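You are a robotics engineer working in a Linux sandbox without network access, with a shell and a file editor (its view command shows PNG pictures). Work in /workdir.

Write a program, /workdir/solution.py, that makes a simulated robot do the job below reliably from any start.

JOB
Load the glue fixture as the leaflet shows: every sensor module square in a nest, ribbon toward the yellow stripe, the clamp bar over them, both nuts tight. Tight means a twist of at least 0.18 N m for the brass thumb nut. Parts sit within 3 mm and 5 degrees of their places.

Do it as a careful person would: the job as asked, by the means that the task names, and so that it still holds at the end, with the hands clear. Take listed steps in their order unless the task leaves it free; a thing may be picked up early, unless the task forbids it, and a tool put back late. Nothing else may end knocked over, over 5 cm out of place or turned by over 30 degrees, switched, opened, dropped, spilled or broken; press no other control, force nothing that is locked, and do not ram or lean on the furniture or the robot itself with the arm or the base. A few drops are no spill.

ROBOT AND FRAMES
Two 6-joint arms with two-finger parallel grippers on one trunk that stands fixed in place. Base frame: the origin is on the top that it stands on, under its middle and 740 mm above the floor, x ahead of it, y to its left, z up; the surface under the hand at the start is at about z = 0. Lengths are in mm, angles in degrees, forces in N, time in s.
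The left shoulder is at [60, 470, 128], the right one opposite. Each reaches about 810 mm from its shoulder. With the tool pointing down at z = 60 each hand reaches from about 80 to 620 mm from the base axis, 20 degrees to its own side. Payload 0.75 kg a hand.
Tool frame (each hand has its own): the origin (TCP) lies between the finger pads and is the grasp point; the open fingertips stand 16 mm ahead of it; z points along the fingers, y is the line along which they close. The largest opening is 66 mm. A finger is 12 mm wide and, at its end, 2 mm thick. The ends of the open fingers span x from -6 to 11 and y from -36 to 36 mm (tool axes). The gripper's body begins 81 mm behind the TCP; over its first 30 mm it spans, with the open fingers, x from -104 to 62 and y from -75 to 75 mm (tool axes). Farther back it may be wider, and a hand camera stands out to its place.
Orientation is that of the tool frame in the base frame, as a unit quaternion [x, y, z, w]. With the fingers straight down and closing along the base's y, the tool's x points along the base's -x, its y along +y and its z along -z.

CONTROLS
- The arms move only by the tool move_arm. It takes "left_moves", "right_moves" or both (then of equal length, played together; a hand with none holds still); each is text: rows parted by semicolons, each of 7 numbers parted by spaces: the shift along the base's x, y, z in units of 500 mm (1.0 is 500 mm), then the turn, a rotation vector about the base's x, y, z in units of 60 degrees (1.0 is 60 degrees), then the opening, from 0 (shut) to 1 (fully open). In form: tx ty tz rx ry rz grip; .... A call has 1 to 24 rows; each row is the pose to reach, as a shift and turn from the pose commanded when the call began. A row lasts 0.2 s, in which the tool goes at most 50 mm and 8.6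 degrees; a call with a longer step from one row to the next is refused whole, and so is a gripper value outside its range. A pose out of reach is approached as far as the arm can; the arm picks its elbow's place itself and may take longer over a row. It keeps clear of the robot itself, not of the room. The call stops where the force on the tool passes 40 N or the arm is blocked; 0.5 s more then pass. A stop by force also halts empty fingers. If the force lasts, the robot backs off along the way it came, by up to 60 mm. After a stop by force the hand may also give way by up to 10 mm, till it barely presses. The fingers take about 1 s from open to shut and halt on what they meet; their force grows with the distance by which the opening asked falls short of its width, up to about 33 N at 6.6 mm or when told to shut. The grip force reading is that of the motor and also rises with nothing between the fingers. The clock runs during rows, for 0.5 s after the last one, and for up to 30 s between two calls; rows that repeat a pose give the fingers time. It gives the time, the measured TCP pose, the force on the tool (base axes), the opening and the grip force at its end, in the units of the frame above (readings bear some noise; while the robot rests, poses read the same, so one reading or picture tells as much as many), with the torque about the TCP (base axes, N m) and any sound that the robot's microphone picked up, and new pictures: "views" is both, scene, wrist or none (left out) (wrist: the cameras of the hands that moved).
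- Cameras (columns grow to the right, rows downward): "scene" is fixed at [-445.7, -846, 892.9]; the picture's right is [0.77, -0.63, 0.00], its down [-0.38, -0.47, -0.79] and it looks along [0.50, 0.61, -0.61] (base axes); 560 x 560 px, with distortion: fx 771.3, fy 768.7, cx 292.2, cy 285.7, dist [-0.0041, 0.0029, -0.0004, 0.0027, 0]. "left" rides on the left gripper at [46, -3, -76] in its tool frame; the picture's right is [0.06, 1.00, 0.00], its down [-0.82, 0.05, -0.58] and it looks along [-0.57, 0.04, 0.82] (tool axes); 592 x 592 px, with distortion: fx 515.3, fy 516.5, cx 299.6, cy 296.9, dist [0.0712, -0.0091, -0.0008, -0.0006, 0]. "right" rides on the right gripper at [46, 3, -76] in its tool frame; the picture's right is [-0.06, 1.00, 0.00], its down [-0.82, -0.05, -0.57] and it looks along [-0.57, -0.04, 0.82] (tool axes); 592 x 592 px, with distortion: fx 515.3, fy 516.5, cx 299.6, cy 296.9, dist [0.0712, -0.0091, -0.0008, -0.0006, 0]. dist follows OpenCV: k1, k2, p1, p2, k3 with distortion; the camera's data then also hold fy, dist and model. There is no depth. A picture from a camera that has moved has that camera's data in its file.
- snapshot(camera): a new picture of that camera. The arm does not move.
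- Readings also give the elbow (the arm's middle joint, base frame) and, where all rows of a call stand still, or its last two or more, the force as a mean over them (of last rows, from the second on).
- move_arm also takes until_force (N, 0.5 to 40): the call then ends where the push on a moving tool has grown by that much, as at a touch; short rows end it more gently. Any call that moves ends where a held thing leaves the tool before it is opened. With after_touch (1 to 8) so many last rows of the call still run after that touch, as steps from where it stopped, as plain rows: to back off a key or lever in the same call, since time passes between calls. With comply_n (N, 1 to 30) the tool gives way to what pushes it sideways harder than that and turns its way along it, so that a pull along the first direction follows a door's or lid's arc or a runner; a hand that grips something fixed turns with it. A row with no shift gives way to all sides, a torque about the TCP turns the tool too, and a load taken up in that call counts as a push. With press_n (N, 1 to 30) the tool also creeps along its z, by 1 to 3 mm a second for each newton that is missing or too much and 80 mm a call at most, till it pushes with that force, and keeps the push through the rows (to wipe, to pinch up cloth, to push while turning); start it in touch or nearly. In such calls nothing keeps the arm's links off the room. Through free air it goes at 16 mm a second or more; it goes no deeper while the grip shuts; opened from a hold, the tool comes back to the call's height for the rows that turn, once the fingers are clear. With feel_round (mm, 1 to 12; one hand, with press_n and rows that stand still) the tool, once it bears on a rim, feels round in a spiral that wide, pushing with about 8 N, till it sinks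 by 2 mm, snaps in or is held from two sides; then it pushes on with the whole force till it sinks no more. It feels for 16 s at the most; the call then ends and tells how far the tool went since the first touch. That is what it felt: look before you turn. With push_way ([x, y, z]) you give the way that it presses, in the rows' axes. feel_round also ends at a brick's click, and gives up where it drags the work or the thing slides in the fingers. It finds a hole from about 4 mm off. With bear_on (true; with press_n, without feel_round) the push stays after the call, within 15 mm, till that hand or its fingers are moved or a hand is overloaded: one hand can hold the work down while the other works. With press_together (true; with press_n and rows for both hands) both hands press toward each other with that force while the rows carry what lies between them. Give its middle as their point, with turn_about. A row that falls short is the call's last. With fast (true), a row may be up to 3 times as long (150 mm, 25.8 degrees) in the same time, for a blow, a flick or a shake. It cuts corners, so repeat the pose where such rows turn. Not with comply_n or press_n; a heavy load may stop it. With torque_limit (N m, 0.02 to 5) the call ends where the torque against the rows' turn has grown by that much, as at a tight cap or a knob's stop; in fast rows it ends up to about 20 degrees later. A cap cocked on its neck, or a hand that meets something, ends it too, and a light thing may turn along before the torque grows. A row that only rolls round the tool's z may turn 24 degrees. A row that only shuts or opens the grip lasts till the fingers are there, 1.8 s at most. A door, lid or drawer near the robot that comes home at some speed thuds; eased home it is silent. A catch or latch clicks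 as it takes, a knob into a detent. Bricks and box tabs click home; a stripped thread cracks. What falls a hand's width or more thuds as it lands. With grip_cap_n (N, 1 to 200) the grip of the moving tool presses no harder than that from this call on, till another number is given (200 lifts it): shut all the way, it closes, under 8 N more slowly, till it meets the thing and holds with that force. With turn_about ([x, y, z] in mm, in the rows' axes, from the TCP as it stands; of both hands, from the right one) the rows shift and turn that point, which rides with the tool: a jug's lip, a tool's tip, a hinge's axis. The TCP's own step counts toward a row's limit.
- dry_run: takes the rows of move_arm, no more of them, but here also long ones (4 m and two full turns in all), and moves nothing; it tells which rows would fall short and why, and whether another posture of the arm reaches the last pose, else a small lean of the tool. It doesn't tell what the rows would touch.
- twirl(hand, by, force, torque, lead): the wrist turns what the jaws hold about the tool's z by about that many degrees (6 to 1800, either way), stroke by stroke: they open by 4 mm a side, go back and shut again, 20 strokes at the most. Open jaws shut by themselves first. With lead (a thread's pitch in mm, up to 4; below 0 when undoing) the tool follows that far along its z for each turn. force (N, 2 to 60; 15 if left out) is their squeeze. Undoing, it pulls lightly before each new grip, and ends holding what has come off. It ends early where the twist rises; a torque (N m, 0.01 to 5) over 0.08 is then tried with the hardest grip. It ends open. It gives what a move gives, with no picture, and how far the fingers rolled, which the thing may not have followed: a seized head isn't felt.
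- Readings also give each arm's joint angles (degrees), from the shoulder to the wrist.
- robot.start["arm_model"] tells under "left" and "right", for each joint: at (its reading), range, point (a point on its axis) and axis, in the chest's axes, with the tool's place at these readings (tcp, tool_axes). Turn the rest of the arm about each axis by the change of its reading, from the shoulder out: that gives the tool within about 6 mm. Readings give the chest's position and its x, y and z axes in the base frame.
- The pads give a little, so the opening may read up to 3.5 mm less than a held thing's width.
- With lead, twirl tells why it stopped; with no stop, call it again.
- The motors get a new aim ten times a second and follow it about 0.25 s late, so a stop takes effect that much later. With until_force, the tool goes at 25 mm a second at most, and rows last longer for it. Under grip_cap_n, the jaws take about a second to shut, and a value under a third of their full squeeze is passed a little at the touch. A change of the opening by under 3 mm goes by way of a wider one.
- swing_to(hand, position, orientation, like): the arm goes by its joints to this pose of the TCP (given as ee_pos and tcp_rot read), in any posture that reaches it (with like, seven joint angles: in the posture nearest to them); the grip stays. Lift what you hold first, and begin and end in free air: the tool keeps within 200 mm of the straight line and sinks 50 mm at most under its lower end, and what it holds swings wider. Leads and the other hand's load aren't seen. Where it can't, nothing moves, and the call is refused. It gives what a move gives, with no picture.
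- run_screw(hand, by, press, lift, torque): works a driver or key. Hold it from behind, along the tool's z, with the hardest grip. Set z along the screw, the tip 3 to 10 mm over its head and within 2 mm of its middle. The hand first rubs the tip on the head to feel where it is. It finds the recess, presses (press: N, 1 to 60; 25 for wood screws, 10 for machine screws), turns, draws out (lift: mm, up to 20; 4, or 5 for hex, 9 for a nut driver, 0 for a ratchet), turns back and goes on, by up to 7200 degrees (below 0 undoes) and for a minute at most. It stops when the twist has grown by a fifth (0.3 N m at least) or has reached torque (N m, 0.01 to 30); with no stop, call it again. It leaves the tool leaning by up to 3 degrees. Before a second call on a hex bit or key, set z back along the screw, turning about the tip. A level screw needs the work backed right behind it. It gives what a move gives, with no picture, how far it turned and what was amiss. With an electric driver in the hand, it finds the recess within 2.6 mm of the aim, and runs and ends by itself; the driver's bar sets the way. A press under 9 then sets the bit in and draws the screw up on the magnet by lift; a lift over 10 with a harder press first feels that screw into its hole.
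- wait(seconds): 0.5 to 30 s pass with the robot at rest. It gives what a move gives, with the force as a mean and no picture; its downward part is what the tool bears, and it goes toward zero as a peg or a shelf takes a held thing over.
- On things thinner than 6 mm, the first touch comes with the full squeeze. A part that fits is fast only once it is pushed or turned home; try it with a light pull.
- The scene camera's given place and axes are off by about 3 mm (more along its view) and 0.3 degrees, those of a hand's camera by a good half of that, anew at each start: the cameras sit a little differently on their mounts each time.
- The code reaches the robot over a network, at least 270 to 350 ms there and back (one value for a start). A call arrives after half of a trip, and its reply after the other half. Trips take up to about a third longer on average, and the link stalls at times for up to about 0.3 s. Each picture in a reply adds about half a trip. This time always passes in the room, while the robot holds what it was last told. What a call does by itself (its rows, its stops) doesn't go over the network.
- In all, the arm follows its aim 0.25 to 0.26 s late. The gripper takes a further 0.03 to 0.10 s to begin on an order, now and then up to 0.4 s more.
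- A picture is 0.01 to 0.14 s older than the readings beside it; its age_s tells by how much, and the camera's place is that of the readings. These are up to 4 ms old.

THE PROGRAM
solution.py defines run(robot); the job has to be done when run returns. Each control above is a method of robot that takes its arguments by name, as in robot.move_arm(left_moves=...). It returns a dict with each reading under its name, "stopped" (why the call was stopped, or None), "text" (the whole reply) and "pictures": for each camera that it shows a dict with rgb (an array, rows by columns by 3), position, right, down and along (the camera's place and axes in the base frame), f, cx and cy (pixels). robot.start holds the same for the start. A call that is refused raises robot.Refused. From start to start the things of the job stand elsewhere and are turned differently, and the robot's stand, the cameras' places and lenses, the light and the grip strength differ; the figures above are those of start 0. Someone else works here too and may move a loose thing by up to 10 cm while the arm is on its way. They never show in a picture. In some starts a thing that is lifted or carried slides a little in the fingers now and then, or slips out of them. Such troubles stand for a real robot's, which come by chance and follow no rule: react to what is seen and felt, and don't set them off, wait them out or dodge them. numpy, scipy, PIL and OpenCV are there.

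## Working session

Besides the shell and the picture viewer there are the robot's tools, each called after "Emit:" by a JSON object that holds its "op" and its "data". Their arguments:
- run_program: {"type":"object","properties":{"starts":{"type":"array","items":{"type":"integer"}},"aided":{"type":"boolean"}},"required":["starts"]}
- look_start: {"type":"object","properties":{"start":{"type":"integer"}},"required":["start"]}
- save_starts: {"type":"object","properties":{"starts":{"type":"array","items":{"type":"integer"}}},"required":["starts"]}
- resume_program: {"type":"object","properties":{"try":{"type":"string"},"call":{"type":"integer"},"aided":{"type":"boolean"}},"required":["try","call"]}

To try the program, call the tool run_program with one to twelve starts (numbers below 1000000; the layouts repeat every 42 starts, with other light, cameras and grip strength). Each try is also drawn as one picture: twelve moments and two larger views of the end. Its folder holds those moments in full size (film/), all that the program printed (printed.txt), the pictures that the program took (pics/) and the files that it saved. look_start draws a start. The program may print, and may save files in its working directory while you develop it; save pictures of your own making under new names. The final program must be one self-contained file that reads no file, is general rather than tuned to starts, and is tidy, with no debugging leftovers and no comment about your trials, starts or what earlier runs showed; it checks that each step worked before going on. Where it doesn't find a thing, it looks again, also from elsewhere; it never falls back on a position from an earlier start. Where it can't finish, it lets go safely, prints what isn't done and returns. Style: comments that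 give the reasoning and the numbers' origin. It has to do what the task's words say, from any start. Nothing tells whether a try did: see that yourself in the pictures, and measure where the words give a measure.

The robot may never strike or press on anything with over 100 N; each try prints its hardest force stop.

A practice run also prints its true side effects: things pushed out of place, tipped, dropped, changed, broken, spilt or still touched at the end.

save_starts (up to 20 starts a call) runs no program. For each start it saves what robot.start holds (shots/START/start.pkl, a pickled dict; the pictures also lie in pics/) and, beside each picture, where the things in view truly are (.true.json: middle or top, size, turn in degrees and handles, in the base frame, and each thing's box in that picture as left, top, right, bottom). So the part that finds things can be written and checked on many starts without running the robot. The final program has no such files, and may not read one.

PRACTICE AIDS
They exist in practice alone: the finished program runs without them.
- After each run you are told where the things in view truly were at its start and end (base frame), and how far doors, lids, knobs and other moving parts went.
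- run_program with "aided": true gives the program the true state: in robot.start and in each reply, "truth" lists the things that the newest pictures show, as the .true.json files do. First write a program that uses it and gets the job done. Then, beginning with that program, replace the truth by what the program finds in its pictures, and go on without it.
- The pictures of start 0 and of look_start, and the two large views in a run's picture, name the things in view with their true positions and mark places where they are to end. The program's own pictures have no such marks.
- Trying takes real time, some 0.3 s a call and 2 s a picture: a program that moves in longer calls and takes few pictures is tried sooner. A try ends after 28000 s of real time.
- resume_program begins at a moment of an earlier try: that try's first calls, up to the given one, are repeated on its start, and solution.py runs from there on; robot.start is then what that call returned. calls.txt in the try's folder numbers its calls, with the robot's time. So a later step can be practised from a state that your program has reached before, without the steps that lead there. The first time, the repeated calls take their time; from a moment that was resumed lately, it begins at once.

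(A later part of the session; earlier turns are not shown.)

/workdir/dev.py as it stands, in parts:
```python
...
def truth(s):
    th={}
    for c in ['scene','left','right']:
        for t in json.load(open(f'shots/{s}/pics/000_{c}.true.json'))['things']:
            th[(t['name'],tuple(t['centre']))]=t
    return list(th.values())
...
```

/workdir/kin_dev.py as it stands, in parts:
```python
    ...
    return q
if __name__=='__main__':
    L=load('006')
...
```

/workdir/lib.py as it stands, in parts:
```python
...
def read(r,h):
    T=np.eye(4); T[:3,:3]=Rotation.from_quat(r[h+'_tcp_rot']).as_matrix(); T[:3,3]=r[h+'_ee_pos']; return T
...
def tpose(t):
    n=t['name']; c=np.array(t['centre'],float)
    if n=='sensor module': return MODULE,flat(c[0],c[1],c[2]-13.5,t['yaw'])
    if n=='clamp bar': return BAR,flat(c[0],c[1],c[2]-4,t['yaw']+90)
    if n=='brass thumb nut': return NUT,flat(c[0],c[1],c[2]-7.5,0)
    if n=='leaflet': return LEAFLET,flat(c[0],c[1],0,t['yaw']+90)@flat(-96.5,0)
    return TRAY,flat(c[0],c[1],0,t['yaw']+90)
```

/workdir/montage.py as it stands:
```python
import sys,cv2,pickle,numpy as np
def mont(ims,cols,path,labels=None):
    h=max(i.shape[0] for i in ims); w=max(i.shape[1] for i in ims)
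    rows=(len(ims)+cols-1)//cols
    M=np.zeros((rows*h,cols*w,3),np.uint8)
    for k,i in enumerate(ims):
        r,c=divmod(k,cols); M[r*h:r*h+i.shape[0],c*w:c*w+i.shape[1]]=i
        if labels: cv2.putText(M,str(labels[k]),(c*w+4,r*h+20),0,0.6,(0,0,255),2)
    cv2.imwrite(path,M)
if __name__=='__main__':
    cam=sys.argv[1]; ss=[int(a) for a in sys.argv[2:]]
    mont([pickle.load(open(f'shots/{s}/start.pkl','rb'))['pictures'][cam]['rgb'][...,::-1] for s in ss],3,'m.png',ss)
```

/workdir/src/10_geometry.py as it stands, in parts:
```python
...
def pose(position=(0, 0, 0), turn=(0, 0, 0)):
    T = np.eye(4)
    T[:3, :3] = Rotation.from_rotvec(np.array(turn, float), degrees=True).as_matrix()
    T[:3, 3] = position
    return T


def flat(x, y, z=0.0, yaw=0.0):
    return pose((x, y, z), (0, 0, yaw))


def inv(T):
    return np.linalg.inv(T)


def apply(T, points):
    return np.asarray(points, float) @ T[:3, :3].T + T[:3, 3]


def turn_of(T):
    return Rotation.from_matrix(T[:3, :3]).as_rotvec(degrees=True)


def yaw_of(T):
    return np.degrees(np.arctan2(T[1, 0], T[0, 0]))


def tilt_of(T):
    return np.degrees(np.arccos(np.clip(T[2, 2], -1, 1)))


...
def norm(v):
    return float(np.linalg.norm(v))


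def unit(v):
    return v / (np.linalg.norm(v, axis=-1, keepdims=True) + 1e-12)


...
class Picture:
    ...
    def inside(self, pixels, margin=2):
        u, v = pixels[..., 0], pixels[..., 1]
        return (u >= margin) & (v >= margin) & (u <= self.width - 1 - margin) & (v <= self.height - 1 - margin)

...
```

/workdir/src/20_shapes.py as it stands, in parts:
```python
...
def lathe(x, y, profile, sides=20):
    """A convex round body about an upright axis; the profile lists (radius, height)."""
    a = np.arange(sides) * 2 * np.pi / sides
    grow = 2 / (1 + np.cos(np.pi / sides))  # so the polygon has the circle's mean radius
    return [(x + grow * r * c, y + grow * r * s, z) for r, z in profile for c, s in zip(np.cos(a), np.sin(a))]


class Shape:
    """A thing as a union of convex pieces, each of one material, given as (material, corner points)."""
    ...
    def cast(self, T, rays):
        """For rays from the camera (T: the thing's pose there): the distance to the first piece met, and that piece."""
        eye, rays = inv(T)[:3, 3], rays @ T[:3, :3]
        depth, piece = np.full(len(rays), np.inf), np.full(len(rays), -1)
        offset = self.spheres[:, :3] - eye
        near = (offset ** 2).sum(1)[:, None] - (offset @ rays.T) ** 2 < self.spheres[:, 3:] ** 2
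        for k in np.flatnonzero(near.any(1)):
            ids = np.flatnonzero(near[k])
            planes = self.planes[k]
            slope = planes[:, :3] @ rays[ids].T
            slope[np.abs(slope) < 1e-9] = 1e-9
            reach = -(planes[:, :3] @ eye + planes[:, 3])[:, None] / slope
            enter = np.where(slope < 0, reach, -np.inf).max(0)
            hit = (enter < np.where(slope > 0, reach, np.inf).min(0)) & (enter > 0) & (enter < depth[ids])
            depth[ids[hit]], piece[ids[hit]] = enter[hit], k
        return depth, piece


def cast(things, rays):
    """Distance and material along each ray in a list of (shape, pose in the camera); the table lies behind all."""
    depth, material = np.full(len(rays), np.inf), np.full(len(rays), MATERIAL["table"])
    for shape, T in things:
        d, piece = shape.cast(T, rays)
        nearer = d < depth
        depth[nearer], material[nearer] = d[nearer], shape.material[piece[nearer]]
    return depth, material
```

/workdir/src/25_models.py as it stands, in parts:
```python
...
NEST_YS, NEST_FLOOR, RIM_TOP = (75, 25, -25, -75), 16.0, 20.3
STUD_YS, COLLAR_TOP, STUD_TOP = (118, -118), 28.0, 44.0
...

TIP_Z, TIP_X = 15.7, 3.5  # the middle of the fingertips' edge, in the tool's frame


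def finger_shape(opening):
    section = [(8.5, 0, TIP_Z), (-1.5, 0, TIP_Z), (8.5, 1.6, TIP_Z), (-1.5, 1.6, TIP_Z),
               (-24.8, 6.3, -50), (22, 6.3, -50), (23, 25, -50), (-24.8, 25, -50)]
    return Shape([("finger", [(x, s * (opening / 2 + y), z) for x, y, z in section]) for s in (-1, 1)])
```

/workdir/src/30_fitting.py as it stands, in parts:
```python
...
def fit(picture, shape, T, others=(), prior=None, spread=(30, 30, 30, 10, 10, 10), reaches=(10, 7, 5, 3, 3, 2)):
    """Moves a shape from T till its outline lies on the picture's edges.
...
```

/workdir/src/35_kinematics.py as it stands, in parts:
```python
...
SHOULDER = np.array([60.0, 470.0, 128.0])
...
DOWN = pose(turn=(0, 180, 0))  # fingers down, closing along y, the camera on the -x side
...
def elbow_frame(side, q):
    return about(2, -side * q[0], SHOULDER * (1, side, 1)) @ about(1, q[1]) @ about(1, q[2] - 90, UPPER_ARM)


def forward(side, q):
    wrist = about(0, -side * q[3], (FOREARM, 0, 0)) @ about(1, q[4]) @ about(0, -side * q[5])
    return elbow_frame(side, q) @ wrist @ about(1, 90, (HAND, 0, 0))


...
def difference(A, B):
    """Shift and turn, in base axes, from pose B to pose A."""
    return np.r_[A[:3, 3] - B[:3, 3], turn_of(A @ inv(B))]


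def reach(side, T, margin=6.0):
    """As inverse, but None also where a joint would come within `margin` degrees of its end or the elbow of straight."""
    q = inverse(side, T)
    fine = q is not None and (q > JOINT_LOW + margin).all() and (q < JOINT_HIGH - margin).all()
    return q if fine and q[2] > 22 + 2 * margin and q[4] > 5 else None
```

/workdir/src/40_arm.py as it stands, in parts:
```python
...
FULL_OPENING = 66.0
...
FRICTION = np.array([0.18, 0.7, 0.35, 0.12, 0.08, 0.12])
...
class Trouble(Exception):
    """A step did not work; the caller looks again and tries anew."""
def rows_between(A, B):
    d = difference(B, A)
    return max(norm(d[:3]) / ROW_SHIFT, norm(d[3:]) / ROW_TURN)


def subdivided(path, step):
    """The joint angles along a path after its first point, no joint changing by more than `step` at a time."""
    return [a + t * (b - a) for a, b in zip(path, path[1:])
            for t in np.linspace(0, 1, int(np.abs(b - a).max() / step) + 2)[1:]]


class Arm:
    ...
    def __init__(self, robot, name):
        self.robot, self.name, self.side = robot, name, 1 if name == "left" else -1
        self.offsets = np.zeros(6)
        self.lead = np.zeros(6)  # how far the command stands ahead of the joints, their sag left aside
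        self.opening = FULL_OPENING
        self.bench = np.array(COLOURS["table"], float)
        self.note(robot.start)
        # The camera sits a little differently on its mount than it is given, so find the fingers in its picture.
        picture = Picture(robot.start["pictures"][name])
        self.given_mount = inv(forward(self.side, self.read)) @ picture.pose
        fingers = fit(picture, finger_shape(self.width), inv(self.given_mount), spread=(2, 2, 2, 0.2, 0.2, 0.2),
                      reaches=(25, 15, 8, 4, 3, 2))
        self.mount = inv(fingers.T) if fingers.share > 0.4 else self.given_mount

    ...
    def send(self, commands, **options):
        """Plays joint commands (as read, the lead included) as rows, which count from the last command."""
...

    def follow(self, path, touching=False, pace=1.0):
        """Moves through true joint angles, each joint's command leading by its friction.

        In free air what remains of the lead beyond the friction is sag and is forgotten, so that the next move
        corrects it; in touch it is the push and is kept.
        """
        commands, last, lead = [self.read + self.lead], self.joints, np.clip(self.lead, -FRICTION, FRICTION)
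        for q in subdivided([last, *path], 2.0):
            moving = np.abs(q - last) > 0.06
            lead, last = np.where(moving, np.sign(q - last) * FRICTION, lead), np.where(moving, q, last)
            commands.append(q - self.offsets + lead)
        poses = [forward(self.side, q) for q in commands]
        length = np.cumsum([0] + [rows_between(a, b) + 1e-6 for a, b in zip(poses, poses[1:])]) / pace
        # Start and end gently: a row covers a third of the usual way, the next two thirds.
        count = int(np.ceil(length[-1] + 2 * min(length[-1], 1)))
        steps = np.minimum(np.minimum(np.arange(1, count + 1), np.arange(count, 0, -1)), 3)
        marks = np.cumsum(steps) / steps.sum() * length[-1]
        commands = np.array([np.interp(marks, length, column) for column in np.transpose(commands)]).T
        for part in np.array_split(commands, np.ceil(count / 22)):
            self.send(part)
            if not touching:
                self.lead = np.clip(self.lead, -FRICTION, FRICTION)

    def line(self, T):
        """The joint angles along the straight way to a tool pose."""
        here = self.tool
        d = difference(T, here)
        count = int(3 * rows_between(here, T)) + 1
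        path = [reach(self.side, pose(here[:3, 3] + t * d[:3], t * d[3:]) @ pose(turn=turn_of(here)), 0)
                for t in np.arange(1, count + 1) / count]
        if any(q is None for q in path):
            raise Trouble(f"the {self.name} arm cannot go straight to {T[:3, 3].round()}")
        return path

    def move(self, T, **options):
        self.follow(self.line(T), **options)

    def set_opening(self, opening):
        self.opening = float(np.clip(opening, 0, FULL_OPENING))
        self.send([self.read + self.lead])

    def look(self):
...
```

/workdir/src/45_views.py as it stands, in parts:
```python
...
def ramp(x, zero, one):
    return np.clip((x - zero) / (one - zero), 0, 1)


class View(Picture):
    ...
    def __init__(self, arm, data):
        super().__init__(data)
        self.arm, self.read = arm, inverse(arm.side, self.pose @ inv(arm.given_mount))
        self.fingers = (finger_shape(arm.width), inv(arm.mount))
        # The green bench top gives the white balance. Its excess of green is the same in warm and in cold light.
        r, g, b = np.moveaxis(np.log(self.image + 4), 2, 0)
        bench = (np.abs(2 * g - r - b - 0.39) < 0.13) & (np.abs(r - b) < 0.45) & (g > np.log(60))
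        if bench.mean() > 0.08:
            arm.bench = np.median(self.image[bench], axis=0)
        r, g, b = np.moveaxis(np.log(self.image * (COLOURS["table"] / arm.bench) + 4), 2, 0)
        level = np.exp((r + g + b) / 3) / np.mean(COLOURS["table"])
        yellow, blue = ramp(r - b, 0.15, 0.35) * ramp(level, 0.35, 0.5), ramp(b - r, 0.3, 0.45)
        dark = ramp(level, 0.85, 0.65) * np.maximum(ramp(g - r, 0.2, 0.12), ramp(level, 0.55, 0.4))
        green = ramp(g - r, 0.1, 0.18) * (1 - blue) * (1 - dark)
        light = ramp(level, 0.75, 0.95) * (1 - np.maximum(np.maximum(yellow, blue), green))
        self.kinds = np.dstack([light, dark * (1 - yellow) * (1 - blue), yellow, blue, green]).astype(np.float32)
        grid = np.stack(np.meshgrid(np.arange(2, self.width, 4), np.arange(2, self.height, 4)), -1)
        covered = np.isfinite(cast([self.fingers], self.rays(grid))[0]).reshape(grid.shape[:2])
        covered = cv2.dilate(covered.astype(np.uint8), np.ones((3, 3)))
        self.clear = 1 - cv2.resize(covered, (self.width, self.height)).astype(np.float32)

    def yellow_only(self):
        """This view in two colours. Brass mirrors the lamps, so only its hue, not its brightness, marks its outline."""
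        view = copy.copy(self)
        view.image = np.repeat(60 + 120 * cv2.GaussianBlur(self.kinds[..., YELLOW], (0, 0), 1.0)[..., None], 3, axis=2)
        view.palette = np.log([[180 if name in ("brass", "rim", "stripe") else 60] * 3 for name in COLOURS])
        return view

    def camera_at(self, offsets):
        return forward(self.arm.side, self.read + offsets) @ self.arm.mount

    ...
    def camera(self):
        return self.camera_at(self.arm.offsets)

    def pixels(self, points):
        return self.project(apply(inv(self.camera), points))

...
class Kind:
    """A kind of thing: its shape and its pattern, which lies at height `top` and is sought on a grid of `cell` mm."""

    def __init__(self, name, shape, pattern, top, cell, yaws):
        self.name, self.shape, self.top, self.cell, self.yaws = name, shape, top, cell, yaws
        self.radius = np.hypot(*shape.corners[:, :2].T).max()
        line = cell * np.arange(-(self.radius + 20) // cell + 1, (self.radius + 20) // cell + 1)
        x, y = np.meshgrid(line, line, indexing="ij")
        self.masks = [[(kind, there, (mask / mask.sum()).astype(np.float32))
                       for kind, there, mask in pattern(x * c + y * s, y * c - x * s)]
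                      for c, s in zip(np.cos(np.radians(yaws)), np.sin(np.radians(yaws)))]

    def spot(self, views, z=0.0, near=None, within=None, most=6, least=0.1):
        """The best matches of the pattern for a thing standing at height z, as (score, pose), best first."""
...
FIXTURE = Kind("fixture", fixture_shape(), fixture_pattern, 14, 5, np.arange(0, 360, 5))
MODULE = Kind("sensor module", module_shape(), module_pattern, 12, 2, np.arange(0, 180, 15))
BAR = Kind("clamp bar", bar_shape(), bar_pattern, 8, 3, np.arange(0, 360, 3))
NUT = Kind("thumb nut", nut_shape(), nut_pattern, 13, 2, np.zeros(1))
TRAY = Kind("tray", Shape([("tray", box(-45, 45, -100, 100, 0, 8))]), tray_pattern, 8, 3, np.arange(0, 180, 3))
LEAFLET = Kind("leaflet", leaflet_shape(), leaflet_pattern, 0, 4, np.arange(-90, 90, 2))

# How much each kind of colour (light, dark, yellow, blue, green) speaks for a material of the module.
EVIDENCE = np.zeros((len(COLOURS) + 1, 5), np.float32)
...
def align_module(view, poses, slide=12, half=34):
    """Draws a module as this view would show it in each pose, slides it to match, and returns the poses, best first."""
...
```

View /workdir/m.png

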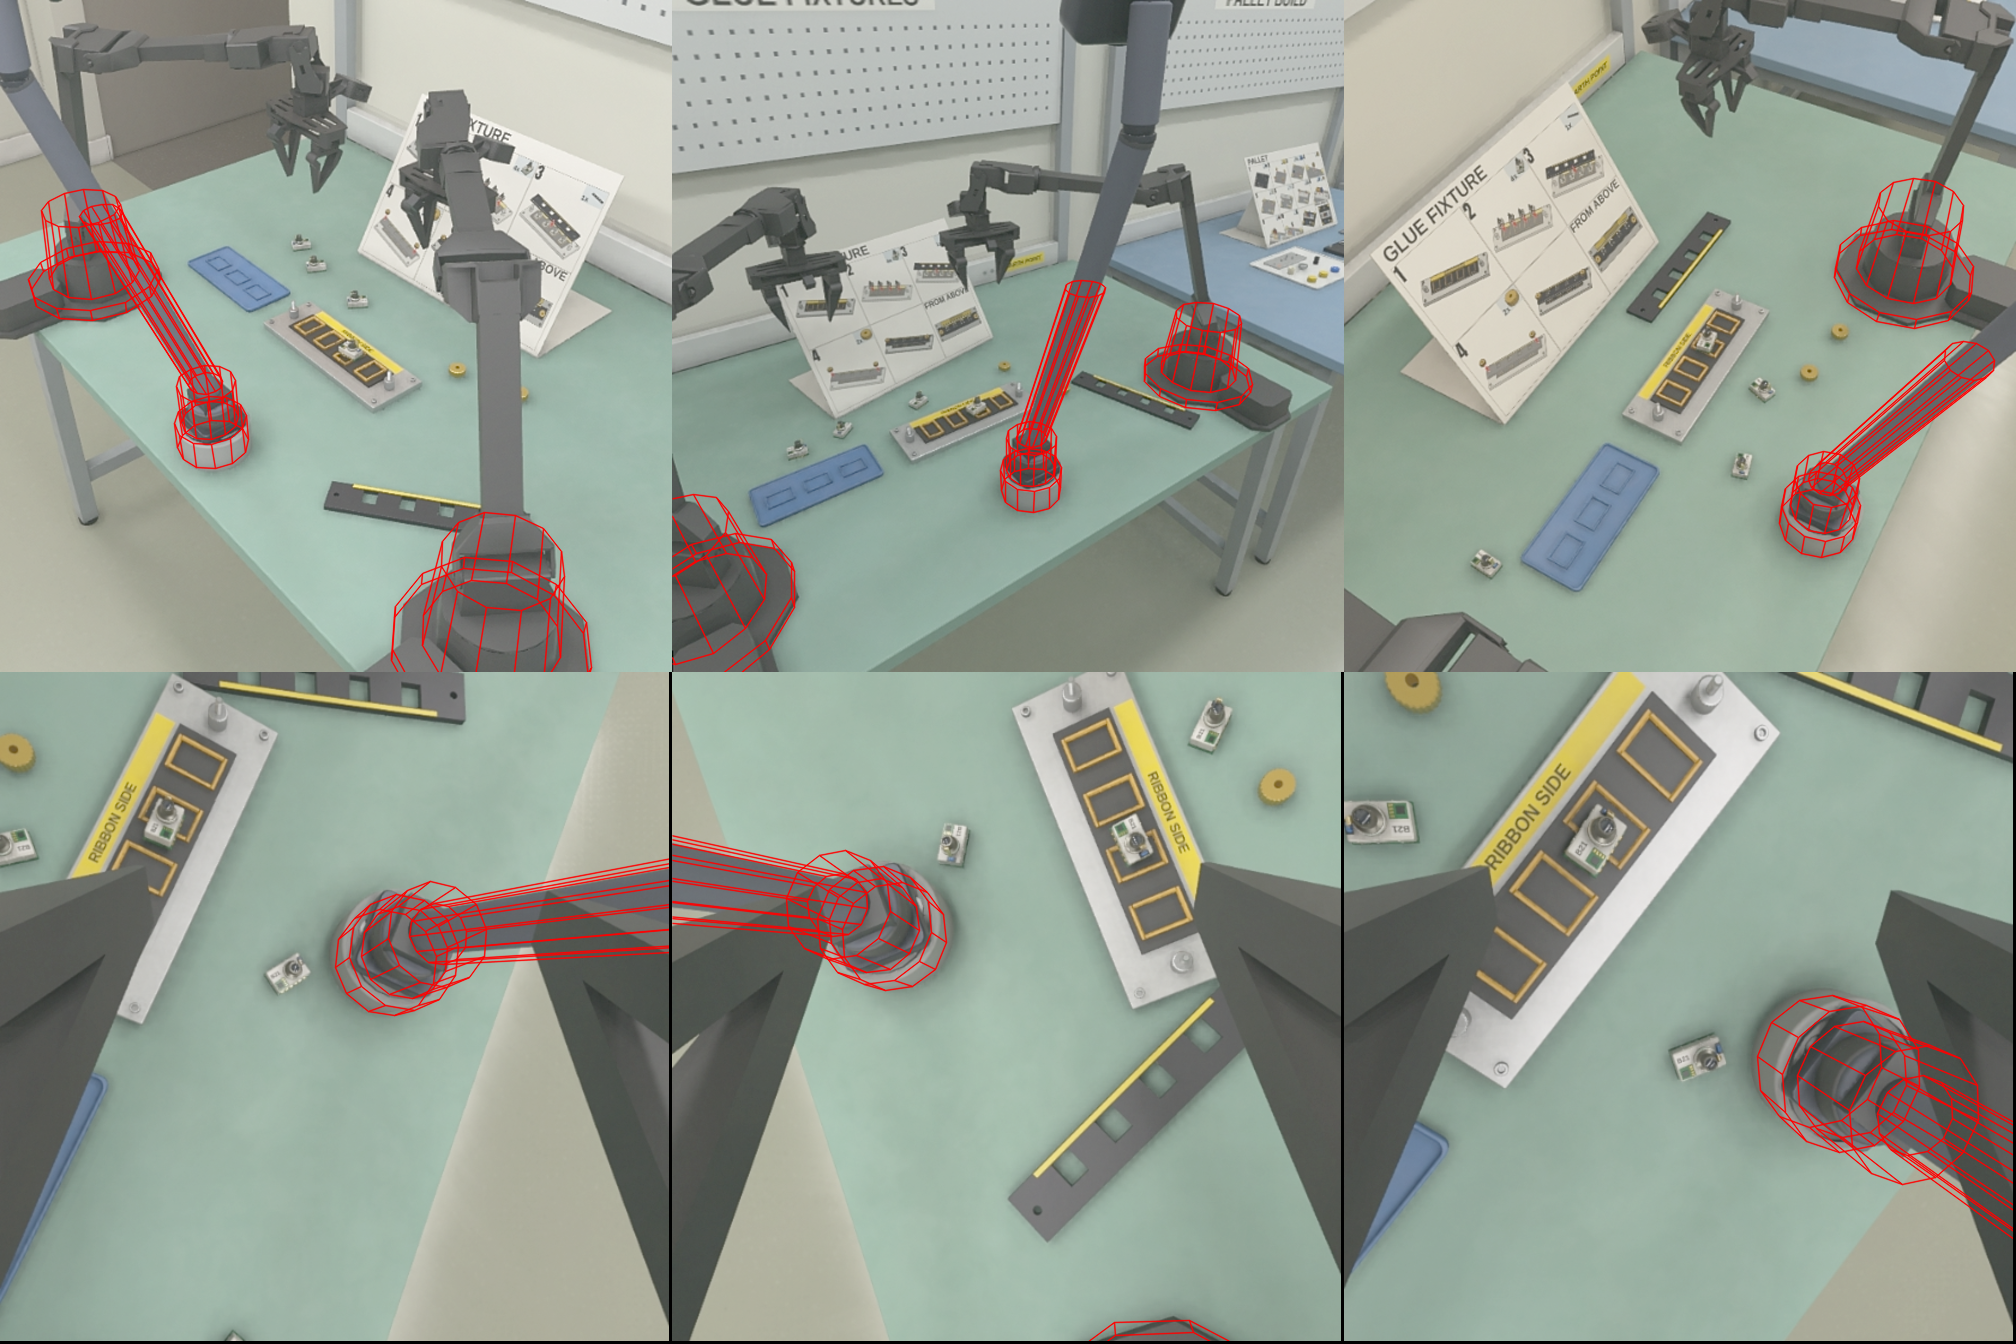

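```bash
cd /workdir && python - <<'E'
import re
def sub(path,a,b):
    s=open(path).read(); assert s.count(a)==1,(path,a,s.count(a)); open(path,'w').write(s.replace(a,b))
sub('src/20_shapes.py','''        return depth, piece


def cast(''','''        return depth, piece

    def gap(self, T, balls, limit):
        """The least distance, up to `limit`, between the shape at pose T and balls given as (x, y, z, radius)."""
        centres, radii = apply(inv(T), balls[:, :3]), balls[:, 3]
        rough = np.linalg.norm(centres[:, None] - self.spheres[:, :3], axis=2) - self.spheres[:, 3] - radii[:, None]
        for k in np.flatnonzero(rough.min(0) < limit):
            planes = self.planes[k]
            outside = (centres @ planes[:, :3].T + planes[:, 3]).max(1) - radii
            limit = min(limit, np.maximum(outside, rough[:, k]).min())
        return limit


def cast(''')
sub('src/25_models.py','''TIP_Z, TIP_X = 15.7, 3.5  # the middle of the fingertips' edge, in the tool's frame
''','''def stand_shape():
    """The robot's own trunk (foot, block and backward leaning pole) and the bases of its arms, in the base frame."""
    pieces = [lathe(0, 0, [(48, 0), (48, 45)], 12), lathe(0, 0, [(34, 45), (34, 105)], 12),
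              lathe(0, 0, [(24, 105)], 12) + lathe(-135, 0, [(24, 500)], 12)]
    for y in (470, -470):
        pieces += [lathe(60, y, [(105, 0), (105, 18)], 12), lathe(60, y, [(72, 18), (56, 80), (56, 150)], 12)]
    return Shape([("finger", points) for points in pieces])


TIP_Z, TIP_X = 15.7, 3.5  # the middle of the fingertips' edge, in the tool's frame
''')
sub('src/25_models.py','''    return Shape([("finger", [(x, s * (opening / 2 + y), z) for x, y, z in section]) for s in (-1, 1)])
''','''    return Shape([("finger", [(x, s * (opening / 2 + y), z) for x, y, z in section]) for s in (-1, 1)])


def hand_balls(opening):
    """The hand as balls (x, y, z, radius) in the tool's frame: points on the fingers, closest near their tips."""
    balls = [(TIP_X - 5 * t + a * (5 + 18.5 * t), s * (opening / 2 + y), TIP_Z - 65.7 * t, 0)
             for t in np.linspace(0, 1, 11) ** 1.7 for y in (6.3 * t, 1.6 + 23.4 * t)
             for a in np.linspace(-1, 1, 5) for s in (-1, 1)]
    for s in (-1, 1):  # the fingers' carriages and their rail
        balls += [(0, s * (opening / 2 + 20), -76, 26), (0, s * 24, -105, 36), (0, s * 20, -145, 34)]
    # The housing that stands out on one side, the camera on the other, and the wrist.
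    return np.array(balls + [(-80, 0, -110, 32), (-50, 0, -115, 28), (46, 0, -88, 18), (0, 0, -200, 42)])
''')
s=open('src/40_arm.py').read()
a=s.index('    def follow('); b=s.index('    def move(')
s=s[:a]+'''    def follow(self, path, touching=False, pace=1.0):
        """Moves through true joint angles, each joint's command leading by its friction.

        In free air what remains of the lead beyond the friction is sag and is forgotten, so that the next move
        corrects it; in touch it is the push and is kept.
        """
        commands, last, lead = [self.read + self.lead], self.joints + self.push, self.lead - self.push
        for q in subdivided([last, *path], 2.0):
            moving = np.abs(q - last) > 0.06
            lead, last = np.where(moving, np.sign(q - last) * FRICTION, lead), np.where(moving, q, last)
            commands.append(q - self.offsets + lead)
        poses = [forward(self.side, q) for q in commands]
        length = np.cumsum([0] + [rows_between(a, b) + 1e-6 for a, b in zip(poses, poses[1:])]) / pace
        # Start and end gently: a row covers a third of the usual way, the next two thirds.
        count = int(np.ceil(length[-1] + 2 * min(length[-1], 1)))
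        steps = np.minimum(np.minimum(np.arange(1, count + 1), np.arange(count, 0, -1)), 3)
        marks = np.cumsum(steps) / steps.sum() * length[-1]
        commands = np.array([np.interp(marks, length, column) for column in np.transpose(commands)]).T
        for part in np.array_split(commands, np.ceil(count / 22)):
            self.send(part)
        self.push = (path[-1] - self.joints) * touching
        self.lead = self.push + np.clip(self.lead - self.push, -FRICTION, FRICTION)

    def line(self, T):
        """The joint angles along the straight way to a tool pose."""
        here = forward(self.side, self.joints + self.push)
        d = difference(T, here)
        count = int(3 * rows_between(here, T)) + 1
        path = [reach(self.side, pose(here[:3, 3] + t * d[:3], t * d[3:]) @ pose(turn=turn_of(here)), 0)
                for t in np.arange(1, count + 1) / count]
        if any(q is None for q in path):
            raise Trouble(f"the {self.name} arm cannot go straight to {T[:3, 3].round()}")
        return path

'''+s[b:]
open('src/40_arm.py','w').write(s)
sub('src/40_arm.py','''        self.opening = FULL_OPENING
''','''        self.push = np.zeros(6)  # the part of that lead which presses on something
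        self.opening = FULL_OPENING
        self.load = None  # the thing in the fingers, with its pose in the tool's frame
''')
sub('src/40_arm.py','''            self.lead = np.zeros(6)
            raise''','''            self.lead, self.push = np.zeros((2, 6))
            raise''')
sub('src/40_arm.py','''    def set_opening(self, opening):
        self.opening = float(np.clip(opening, 0, FULL_OPENING))
        self.send([self.read + self.lead])
''','''    def settle(self, T, within=0.5):
        """Moves to a pose and corrects by the readings, since the joints stick and sag."""
        for _ in range(4):
            miss = difference(T, self.tool)
            if norm(miss * (1, 1, 0.5, 0.5, 0.5, 1.5)) < within:
                break
            self.move(T)

    def set_opening(self, opening):
        self.opening = float(np.clip(opening, 0, FULL_OPENING))
        self.send([self.read + self.lead])
''')
sub('src/45_views.py','''        self.fingers = (finger_shape(arm.width), inv(arm.mount))
''','''        self.fingers = (finger_shape(arm.width), inv(arm.mount))
''')
sub('src/45_views.py','''    def __init__(self, name, shape, pattern, top, cell, yaws):
        self.name, self.shape, self.top, self.cell, self.yaws = name, shape, top, cell, yaws
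        self.radius = np.hypot(*shape.corners[:, :2].T).max()
''','''    def __init__(self, name, shape, pattern=None, top=0, cell=5, yaws=()):
        self.name, self.shape, self.top, self.cell, self.yaws = name, shape, top, cell, yaws
        self.radius = np.hypot(*shape.corners[:, :2].T).max()
        self.low, self.high = shape.corners.min(0), shape.corners.max(0)
''')
sub('src/45_views.py','''np.arange(-90, 90, 2))
''','''np.arange(-90, 90, 2))
STAND = Kind("robot's stand", stand_shape())
''')
E
cat > src/50_scene.py <<'E'


# ---------------------------------------------------------------- what lies where


class Thing:
    """A thing at pose T. `count` tells on how many outline points that rests; `placed`, that it is where it belongs."""

    def __init__(self, kind, T, count=0):
        self.kind, self.T, self.count, self.placed = kind, T, count, False

    @property
    def place(self):
        return self.T[:3, 3]


class Calibration:
    """A Kalman filter for both arms' joint offsets and the fixture's x, y and yaw, fed with sights of the fixture.

    The offsets drift with the posture and the load, so the newest sight rules where the hand is working.
    """

    def __init__(self, arms, fixture):
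        self.arms, self.fixture = arms, fixture
        self.covariance = np.diag(np.r_[np.full(12, 2.0), 100, 100, 20] ** 2)
        self.postures = {}

    def update(self, view, seen):
        arm, k = view.arm, 6 * self.arms.index(view.arm)
        own = slice(k, k + 6)
        travel = norm((view.read - self.postures.get(arm, view.read))[:5])
        self.postures[arm] = view.read
        self.covariance[own, own] += np.eye(6) * (0.06 ** 2 + (0.004 * travel) ** 2)
        prior = np.r_[self.arms[0].offsets, self.arms[1].offsets, self.fixture.place[:2], yaw_of(self.fixture.T)]
        noise = seen.covariance + np.diag(np.repeat((0.15, 0.05), 3) ** 2)

        def miss(x):
            away = inv(view.camera_at(x[own]) @ seen.T) @ flat(x[12], x[13], 0, x[14])
            return np.r_[away[:3, 3], turn_of(away)]

        x = prior
        for _ in range(3):
            H = np.stack([miss(x + d) - miss(x) for d in 0.01 * np.eye(15)], 1) / 0.01
            gain = self.covariance @ H.T @ np.linalg.inv(H @ self.covariance @ H.T + noise)
            x = prior - gain @ (miss(x) + H @ (prior - x))
        self.covariance -= gain @ H @ self.covariance
        self.arms[0].offsets, self.arms[1].offsets, self.fixture.T = x[:6], x[6:12], flat(x[12], x[13], 0, x[14])


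def level(T):
    return flat(*T[:3, 3], yaw_of(T))


# A fit counts as a sight of the thing from this share and number of outline points on. Look-alikes (a nest's rim,
# the trunk's foot, a bar that is matched one window off) stay below.
CONVINCING = {FIXTURE: (0.6, 150), MODULE: (0.5, 25), BAR: (0.7, 100), NUT: (0.8, 18)}


def convincing(kind, seen):
    return seen.share > CONVINCING[kind][0] and seen.count >= CONVINCING[kind][1]


class Scene:
    """What is known of the bench: the fixture, the leaflet, the tray and the parts that are not in a hand."""

    def __init__(self, arms):
        self.arms, self.things = arms, [Thing(STAND, np.eye(4))]
        self.fixture = self.calibration = None

    def all(self, kind):
        return [thing for thing in self.things if thing.kind is kind]

    def loose(self, kind):
        return [thing for thing in self.all(kind) if not thing.placed]

    def on_fixture(self, point):
        x, y, _ = apply(inv(self.fixture.T), point)
        return abs(x) < 44 and abs(y) < 134

    def behind(self, view, leave_out=()):
        """The fingers, their load and the known things near the line of sight, as shapes in the camera."""
        eye, load = inv(view.camera), view.arm.load
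        shapes = [(thing.kind.shape, eye @ thing.T) for thing in self.things
                  if thing not in leave_out and thing.kind is not STAND and view.inside(view.pixels(thing.place), -900)]
        if load and load not in leave_out:
            shapes.append((load.kind.shape, inv(view.arm.mount) @ load.T))
        return shapes + [view.fingers]

    def measure(self, view, kind, guesses, spread, leave_out=(), rough=6.0):
        """The best fit from these poses, which may be `rough` mm off."""
        picture, others, eye = view.yellow_only() if kind is NUT else view, self.behind(view, leave_out), inv(view.camera)
        first = np.clip(rough * view.f / norm((eye @ guesses[0])[:3, 3]), 5, 24)
        reaches = np.geomspace(first, 2, 6).round().astype(int)
        fits = [fit(picture, kind.shape, eye @ T, others, spread=spread, reaches=reaches) for T in guesses]
        return max(fits, key=lambda f: f.share * np.sqrt(f.count))

    def find_fixture(self, views):
        """Finds the fixture in views whose cameras may still be some centimetres off, and calibrates the arms by it."""
        sights = [(view, self.measure(view, FIXTURE, [T], (30, 30, 30, 10, 10, 10), [self.fixture], 12))
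                  for view in views for _, T in FIXTURE.spot([view], most=1, least=0.04)]
        for view, seen in sorted(sights, key=lambda sight: -sight[1].count):
            if seen.share > 0.75 and seen.count > 300:
                if self.fixture is None:
                    self.fixture = Thing(FIXTURE, level(view.camera @ seen.T))
                    self.calibration = Calibration(self.arms, self.fixture)
                    self.things.append(self.fixture)
                if abs(yaw_of(inv(self.fixture.T) @ view.camera @ seen.T)) < 20:
                    self.calibrate(view, seen)

    def calibrate(self, view, seen):
        before = self.fixture.T
        self.calibration.update(view, seen)
        for thing in self.things:
            if thing.placed:
                thing.T = self.fixture.T @ inv(before) @ thing.T

    def locate_hand(self, view):
        """Sets the arm's offsets by the fixture, and tells whether this view shows enough of it."""
        seen = self.measure(view, FIXTURE, [self.fixture.T], (8, 8, 8, 3, 3, 3), [self.fixture], 4)
        if convincing(FIXTURE, seen):
            self.calibrate(view, seen)
        return convincing(FIXTURE, seen)

    def find_bystanders(self, views):
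        """The leaflet and the tray only have to be kept clear of, so their rough places will do."""
        for kind in (LEAFLET, TRAY):
            for _, T in kind.spot(views, most=1, least=0.3):
                self.things = [thing for thing in self.things if thing.kind is not kind] + [Thing(kind, T)]

    def hidden(self, view, point, kinds=(LEAFLET, STAND)):
        """Whether the line of sight to a point meets a thing of these kinds."""
        eye = inv(view.camera)
        shapes = [(thing.kind.shape, eye @ thing.T) for thing in self.things if thing.kind in kinds]
        return np.isfinite(cast(shapes, unit(apply(eye, [point])))[0][0])

    def fit_part(self, view, kind, T, leave_out):
        """The part that lies near pose T as this view shows it, or None."""
        guesses, tilt = [T], 10 if self.on_fixture(T[:3, 3]) else 2
        if kind is MODULE:
            # From afar a module is little more than a grey box, so its ribbon's end is told by trying both.
            matches = align_module(view, [level(T) @ flat(0, 0, 0, yaw) for yaw in range(0, 360, 10)])
            if matches[0][0] < 0.4:
                return None
            guesses = [matches[0][1], next(U for _, U in matches if abs(yaw_of(inv(U) @ matches[0][1])) > 120)]
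        spread = (20, 20, 5, tilt, tilt, 0.01 if kind is NUT else 20)
        seen = self.measure(view, kind, guesses, spread, leave_out, 3 if kind is MODULE else 6)
        seen = self.measure(view, kind, [view.camera @ seen.T], spread, leave_out, 2)
        return Thing(kind, view.camera @ seen.T, seen.count) if convincing(kind, seen) else None

    def detect(self, view, kind, near=None, within=None):
        """Adds the loose parts of this kind that the view shows, or betters the places of those already known."""
        eye = view.camera[:3, 3]
        for _, T in kind.spot([view], near=near, within=within, most=2 if kind is BAR else 6):
            # The pattern was sought at table height; along the same line of sight it may lie on the fixture.
            top = T[:3, 3] + (0, 0, kind.top)
            raised = top + (eye - top) * NEST_FLOOR / (eye - top)[2]
            if self.on_fixture(raised):
                T[:3, 3] = raised - (0, 0, kind.top - 2)
            same = self.at(kind, T)
            # Parts printed on the leaflet do not count.
            if self.hidden(view, top) or any(thing.placed for thing in same):
                continue
            part = self.fit_part(view, kind, T, same)
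            same = self.at(kind, part.T) if part else []
            if part and all(part.count > thing.count and not thing.placed for thing in same):
                self.things = [thing for thing in self.things if thing not in same] + [part]

    def at(self, kind, T):
        """The known parts that a part at pose T would be the same as: two of them cannot lie that close."""
        return [thing for thing in self.all(kind) if norm((thing.place - T[:3, 3])[:2]) < min(kind.radius + 8, 90)]

    def gaps(self, balls, leave_out=(), limit=30.0):
        """The distance from these balls to each thing; that to the bystanders less the doubt about their places."""
        doubt = {LEAFLET: 12, TRAY: 2}
        return np.array([limit] + [thing.kind.shape.gap(thing.T, balls, limit + doubt.get(thing.kind, 0))
                                   - doubt.get(thing.kind, 0) for thing in self.things if thing not in leave_out])
E
cat > src/60_planning.py <<'E'


# ---------------------------------------------------------------- planning
CARRY = 66.0  # the fingertips' height on the way: what they hold clears the studs (44) and an askew module (47)
# How a part is gripped: its width, the opening for it, and the fingertips' height over its underside. A module's tips
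# must end above its nest's rim (4.3 mm), a nut's must reach below its disc (5 mm).
GRIP = {MODULE: (20.3, 40, 6.2), BAR: (45.8, 64, 2.5), NUT: (25.5, 44, 2.8)}


def moved(T, x=0.0, y=0.0, z=0.0):
    return pose((x, y, z)) @ T


def tips_of(T):
    return apply(T, (TIP_X, 0, TIP_Z))


def raised(T, height=CARRY):
    return moved(T, z=max(height - tips_of(T)[2], 0))


def grasps(kind):
    """The ways to grip a part, as (cost, the tool's pose in the part's frame). Leaning lengthens the reach."""
    turns = {MODULE: (0, 180), BAR: (90, -90), NUT: range(0, 360, 30)}[kind]
    # A nut sits on the wrist's axis so that it can be spun; the others between the middles of the tips.
    tips = pose((0 if kind is NUT else -TIP_X, 0, -TIP_Z))
    return [(abs(lean) / 6, flat(0, 0, GRIP[kind][2] + 0.06 * abs(lean), turn) @ pose(turn=(0, lean, 0)) @ DOWN @ tips)
            for turn in turns for lean in ((0,) if kind is NUT else (0, 12, -12, 24, -24))]


def body_balls(kind):
    """Points that fill a part's bounding box, as balls."""
    lines = [np.linspace(a, b, int((b - a) / 9) + 2) for a, b in zip(kind.low, kind.high)]
    return np.stack(np.meshgrid(*lines, 0), -1).reshape(-1, 4)


def carried(T, balls):
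    return np.c_[apply(T, balls[:, :3]), balls[:, 3]]


class Planner:
    """Chooses hands, grips and ways that the arms can reach and that keep clear of everything known."""

    def __init__(self, scene):
        self.scene = scene

    def gaps(self, arm, q, balls, leave_out=()):
        """The distances from the forearm and from balls that ride with the tool to each thing."""
        forearm = np.array([(x, 0, 0, 36) for x in (150, 200, 250)])
        balls = np.vstack([carried(forward(arm.side, q), balls), carried(elbow_frame(arm.side, q), forearm)])
        return self.scene.gaps(balls, leave_out)

    def strain(self, arm, poses, balls, leave_out=()):
        """What it costs to work in these tool poses: more with little room, a stretched elbow or a wrist near its end."""
        postures = [reach(arm.side, T) for T in poses]
        if any(q is None for q in postures):
            return np.inf
        gaps = np.min([self.gaps(arm, q, balls, leave_out) for q in postures], axis=0)
        stretch = max(ramp(q[2], 62, 34) * 5 + ramp(abs(q[5]), 150, 169) * 3 for q in postures)
        return np.inf if gaps.min() < 0.3 else stretch + (12 / (gaps + 2) - 12 / 32).sum()

    def access(self, arm, part, T, grasp):
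        """The strain of gripping a part, or letting it go, where it lies at pose T."""
        tool = T @ grasp
        return self.strain(arm, [tool, raised(tool)], hand_balls(GRIP[part.kind][1]), [part])

    def options(self, arm, part, T):
        return np.array([self.access(arm, part, T, grasp) + cost / 2 for cost, grasp in grasps(part.kind)])

    def direct(self, part, starts, ends):
        """The best (cost, arm, grasp) from each arm's options at the start and at the end; a nut may turn on the way."""
        totals = np.array([a + (b.min() if part.kind is NUT else b) for a, b in zip(starts, ends)])
        hand, k = np.unravel_index(totals.argmin(), totals.shape)
        return totals.min(), self.scene.arms[hand], grasps(part.kind)[k][1]

    def free_spots(self, part, places):
        """Poses on the table at these places where the part would lie well clear of all else, with their costs."""
        yaws = (0,) if part.kind is NUT else (0, 180, 30, 210, -30, 150, 60, 240, -60, 120, 90, -90)
        spots = [flat(x, y, 0, yaw_of(self.scene.fixture.T) + yaw) for x, y in places for yaw in yaws]
        balls = body_balls(part.kind)
        gaps = [self.scene.gaps(carried(T, balls[balls[:, 2] == 0]), [part]).min() for T in spots]
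        return [((30 - gap) / 5, T) for gap, T in zip(gaps, spots) if gap > 12]

    def transfer(self, part, goal):
        """The next move toward a goal as (cost, arm, grasp, where to): there, or to a spot where a hand can take it anew."""
        arms = self.scene.arms
        starts, ends = ([self.options(arm, part, T) for arm in arms] for T in (part.T, goal))
        best = (*self.direct(part, starts, ends), goal)
        relay = 8  # the cost of setting down and picking up once more
        if best[0] > relay + 4 and np.isfinite(starts).any() and np.isfinite(ends).any():
            # Both hands reach a band along the middle of the bench.
            spots = self.free_spots(part, [(x, y) for x in range(90, 400, 30) for y in range(-90, 91, 30)])
            spots.sort(key=lambda spot: spot[0] + np.hypot(spot[1][0, 3] - 60, abs(spot[1][1, 3]) + 470) / 20)
            for k, (cost, T) in enumerate(spots):
                if k > 12 and np.isfinite(best[0]) or k > 80:
                    break
                between = [self.options(arm, part, T) for arm in arms]
                first, second = self.direct(part, starts, between), self.direct(part, between, ends)
                total = relay + cost + first[0] + second[0]
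                if total < best[0]:
                    best = (total, *first[1:], T)
        return best

    def route(self, arm, T):
        """Joint angles from where the arm is to a tool pose, drawing the hand in and up as far as things require."""
        start, goal = arm.joints, reach(arm.side, T, 0)
        if goal is None:
            raise Trouble(f"the {arm.name} arm does not reach {T[:3, 3].round()}")
        balls = hand_balls(arm.width)[::-1]
        if arm.load:
            balls = np.vstack([balls, carried(arm.load.T, body_balls(arm.load.kind))])
        needed = np.minimum(np.minimum(self.gaps(arm, start, balls), self.gaps(arm, goal, balls)) - 2, 10)

        def drawn(q, radius, rise):
            U = forward(arm.side, q)
            out = (U[:3, 3] - SHOULDER * (1, arm.side, 1)) * (1, 1, 0)
            return reach(arm.side, moved(U, *(unit(out) * (np.clip(norm(out), *radius) - norm(out)) + (0, 0, rise))), 0)

        def sweep(a, b):
            """The joints move evenly, but the height is held to its straight course."""
            heights = forward(arm.side, a)[2, 3], forward(arm.side, b)[2, 3]
            path = subdivided([a, b], 4.0)
            poses = [forward(arm.side, q) for q in path]
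            return [reach(arm.side, moved(U, z=np.interp(k + 1, (0, len(path)), heights) - U[2, 3]), 0)
                    for k, U in enumerate(poses)]

        for rise in (0, 40, 100, 200):
            for radius in ((0, 999), (230, 450), (270, 380), (300, 300)):
                corners = [start, drawn(start, radius, rise), drawn(goal, radius, rise), goal]
                if any(q is None for q in corners):
                    continue
                path = [q for a, b in zip(corners, corners[1:]) for q in sweep(a, b)]
                if all(q is not None and (self.gaps(arm, q, balls) > needed).all() for q in path):
                    return path
        raise Trouble(f"the {arm.name} arm finds no clear way to {T[:3, 3].round()}")

    def viewpoint(self, arm, point, distance):
        """The best (cost, tool pose) from which a point shows just above the fingertips, seen steeply."""
        sight = arm.mount[:3, :3] @ unit(np.array([0, -0.2, 1]))
        balls, best = hand_balls(FULL_OPENING), (np.inf, None)
        for lean in (-22, -5, 10):
            for heading in range(0, 360, 30):
                T = flat(0, 0, 0, heading) @ pose(turn=(0, -lean, 0)) @ DOWN
                T[:3, 3] = point - T[:3, :3] @ (arm.mount[:3, 3] + distance * sight)
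                cost = self.strain(arm, [T], balls) + abs(lean + 22) / 10
                if np.isfinite(cost):
                    best = min(best, (cost + norm(reach(arm.side, T) - arm.joints) / 150, T), key=lambda b: b[0])
        return best
E
cat > t11.py <<'E'
from lib import *
class A:
    def __init__(s,n): s.name=n; s.side=1 if n=='left' else -1; s.load=None; s.width=40
def scene_of(s):
    TT=[tpose(x) for x in truth(s)]
    m=[T for k,T in TT if k is MODULE and T[2,3]>10][0]
    fx,fy=round((m[0,3]-10)/50)*50+10,round((m[1,3]+30)/50)*50
    S=Scene([A('left'),A('right')]); S.fixture=Thing(FIXTURE,flat(fx,fy)); S.things+= [S.fixture]+[Thing(k,T) for k,T in TT]
    if not S.all(LEAFLET): S.things.append(Thing(LEAFLET,flat(fx+190,fy)))
    return S
if __name__=='__main__':
  for s in map(int,sys.argv[1:]):
    S=scene_of(s); P=Planner(S); F=S.fixture.T; out=''; t=time.time()
    for kind,slots in ((MODULE,[flat(0,y,16) for y in NEST_YS]),(BAR,[flat(0,0,28)]),(NUT,[flat(0,y,36) for y in STUD_YS])):
        for _ in range(10):
            L=S.loose(kind)
            if not L or not slots: break
            part=max(L,key=lambda p:(S.on_fixture(p.place),abs(p.place[1])<95))
            L.sort(key=lambda p:-p.place[1]); slot=slots[min(L.index(part),len(slots)-1)]
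            c,arm,G,T=P.transfer(part,F@slot); goal=np.allclose(T,F@slot)
            out+=' %s%s%s:%.0f%s'%(kind.name[0],arm.name[0].upper(),'' if tilt_of(G)>179 else '/%d'%(180-tilt_of(G)),c,'' if goal else '>(%d,%d,%d)'%(T[0,3],T[1,3],yaw_of(T)))
            if not np.isfinite(c): out+='!!(%d,%d)'%tuple(part.place[:2]); T=F@slot; goal=True
            else:
                arm.joints=reach(arm.side,raised(part.T@G)); S.things.remove(part); arm.load=Thing(kind,inv(G))
                if kind is NUT:
                    T=T@flat(0,0,0,30*np.argmin(P.options(arm,part,T)))@grasps(NUT)[0][1]@inv(G)
                try: P.route(arm,raised(T@G,CARRY if kind is not NUT else 70))
                except Trouble as e: out+=' NOROUTE'
                S.things.append(part); arm.load=None
            part.T=T
            if goal: part.placed=True; slots=[u for u in slots if u is not slot]
    print(s,F[:2,3],out,'%.0fs'%(time.time()-t),flush=True)
E
(python t11.py $(seq 0 20) > a.txt & python t11.py $(seq 21 41) > b.txt; wait; cat a.txt b.txt)
```

```text
0 [260.  50.]  sR:3 sL:2 sL:2 sL:2 cR/12:3 tR:2 tR:10>(120,0,0) tL:2 8s
1 [260.  50.]  sR:3 sL:2 sL:2 sL:2 cR/12:3 tR:2 tL:6 4s
2 [260. -50.]  sR:3 sL:4 sR:2 cR:1 tR:13>(120,0,0) tL:2 tR:2 7s
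3 [210. 100.]  sL:3 sL:2 sL:1 sL:2 cR/12:5 tR:2 tL:7 4s
4 [260. -50.]  sR:3 sL:1 sR/23:6 sL:3 cR:1 tR:2 tR:10>(120,0,0) tL:2 6s
5 [ 260. -150.]  sR:3 sR:1 sL/12:7 sR:2 cR:1 tR:2 tR:2 3s
6 [210.   0.]  sR:3 sL:2 sL:1 sL:3 cR:1 tR:2 tR:10>(120,-30,0) tL:2 5s
7 [260.  50.]  sR:3 sL:2 sL:1 sL:2 cR/12:3 tR:10>(120,0,0) tL:2 tR:2 8s
8 [210. 100.]  sL:3 sR:3 sL:2 sL:2 cR/12:5 tL:3 tR:2 4s
9 [210. -50.]  sR:3 sL:1 sL:2 sR:2 cR:1 tR:2 tR:5 4s
10 [260. -50.]  sR:3 sL:1 sL:inf!!(273,187) sL/12:8 cR:1 tR:2 tR:10>(120,0,0) tL:2 6s
11 [ 260. -100.]  sR:3 sR:4 sL/12:7 sL:4 cR:1 tR:3 tR:2 3s
12 [260. 150.]  sL:3 sL:1 sL:2 sL:2 cR/23:9 tL:6 tR:4 3s
13 [210. 100.]  sL:3 sL:1 sL:2 sL:2 cR/12:5 tL:4 tR:2 3s
14 [160.   0.]  sR:3 sR:2 sL:1 sL:2 cR:1 tR:10>(270,0,0) tL:2 tR:2 5s
15 [260.  50.]  sL:3 sR:2 sL:2 sL:2 cR/12:3 tR:2 tR:10>(120,0,0) tL:2 7s
16 [ 210. -100.]  sR:3 sL:5 sR:2 sL:2 cR:1 tR:2 tR:2 3s
17 [260.  50.]  sR:3 sL:2 sL:2 sL:2 cR/12:4 tL:inf!!(408,-3) tR:2 3s
18 [ 260. -150.]  sR:3 sR/12:3 sL/12:7 sR:2 cR:1 tR:3 tR:2 2s
19 [210. -50.]  sR:3 sL:1 sL:5 sL:3 cR:1 tR:6 tR:2 3s
20 [210. -50.]  sR:3 sL:2 sL/12:4 sL:6 cR:1 tR:5 tR:2 2s
21 [210.   0.]  sR:3 sL:3 sL:2 sL:2 cR:1 tR:10>(120,-30,0) tL:2 tR:2 6s
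22 [210.   0.]  sR:3 sL/12:4 sL:2 sL:2 cR:1 tL:5 tR:2 3s
23 [ 260. -100.]  sR:3 sR/12:4 sR/12:4 sL:2 cR:1 tR:3 tL:inf!!(449,-319) 3s
24 [160. -50.]  sR:3 sL:3 sL:inf!!(127,358) sL:5 cR:1 tR:4 tR:2 2s
25 [ 210. -100.]  sR:3 sR/12:4 sL:1 sL:6 cR:1 tR:4 tR:2 3s
26 [260. -50.]  sR:3 sR/23:10 sL:1 sL:3 cR:1 tR:2 tR:10>(120,0,0) tL:2 6s
27 [210. 100.]  sL:3 sL:1 sL:2 sL:3 cR/12:5 tR:10>(120,-30,0) tL:2 tR:2 5s
28 [110.   0.]  sR:3 sL:2 sL:1 sL:4 cR/12:4 tL:2 tR:2 3s
29 [260.  50.]  sL:4 sL:1 sL:2 sL:2 cR/12:4 tL:2 tR:3 3s
30 [260. -50.]  sR:3 sR/12:4 sL:inf!!(327,210) sR:2 cR:1 tL:5 3s
31 [210.   0.]  sL:3 sR:2 sL:2 sL:inf!!(211,430) cR:1 tR:2 tR:10>(120,-30,0) tL:2 7s
32 [210.   0.]  sR:3 sL:2 sL:2 sL:2 cR:1 tR:10>(120,-30,0) tL:2 tR:2 5s
33 [ 210. -100.]  sR:3 sR:2 sL:5 sL:inf!!(198,126) cR:1 tR:2 tR:2 3s
34 [260. -50.]  sR:3 sL/12:9 sL:2 sL:inf!!(227,329) cR:1 tL:3 tR:7 3s
35 [260.  50.]  sR:3 sL:3 sL:2 sL:2 cR/12:3 tL:3 tR:2 3s
36 [260. 150.]  sL:3 sL:2 sL:2 sL:2 cL/12:3 tR:4 tR:10>(120,0,0) tL:2 6s
37 [260. -50.]  sR:3 sL:inf!!(152,45) sL:1 sL:3 cR:1 tR:2 tR:10>(120,-30,0) tL:2 8s
38 [260.  50.]  sL:3 sR:2 sL:2 sL:2 cR/12:3 tR:10>(120,0,0) tL:2 tR:2 6s
39 [260. -50.]  sR:3 sL/12:10 sL:2 sL:2 cR:1 tR:2 tR:10>(120,0,0) tL:2 5s
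40 [260.  50.]  sR:3 sL/12:4 sL:1 sL:2 cR/12:3 tR:10>(120,0,0) tL:2 tR:2 5s
41 [260.  50.]  sR:3 sL:2 sL:1 sL:2 cR/12:4 tL:7 tR:3 3s
```

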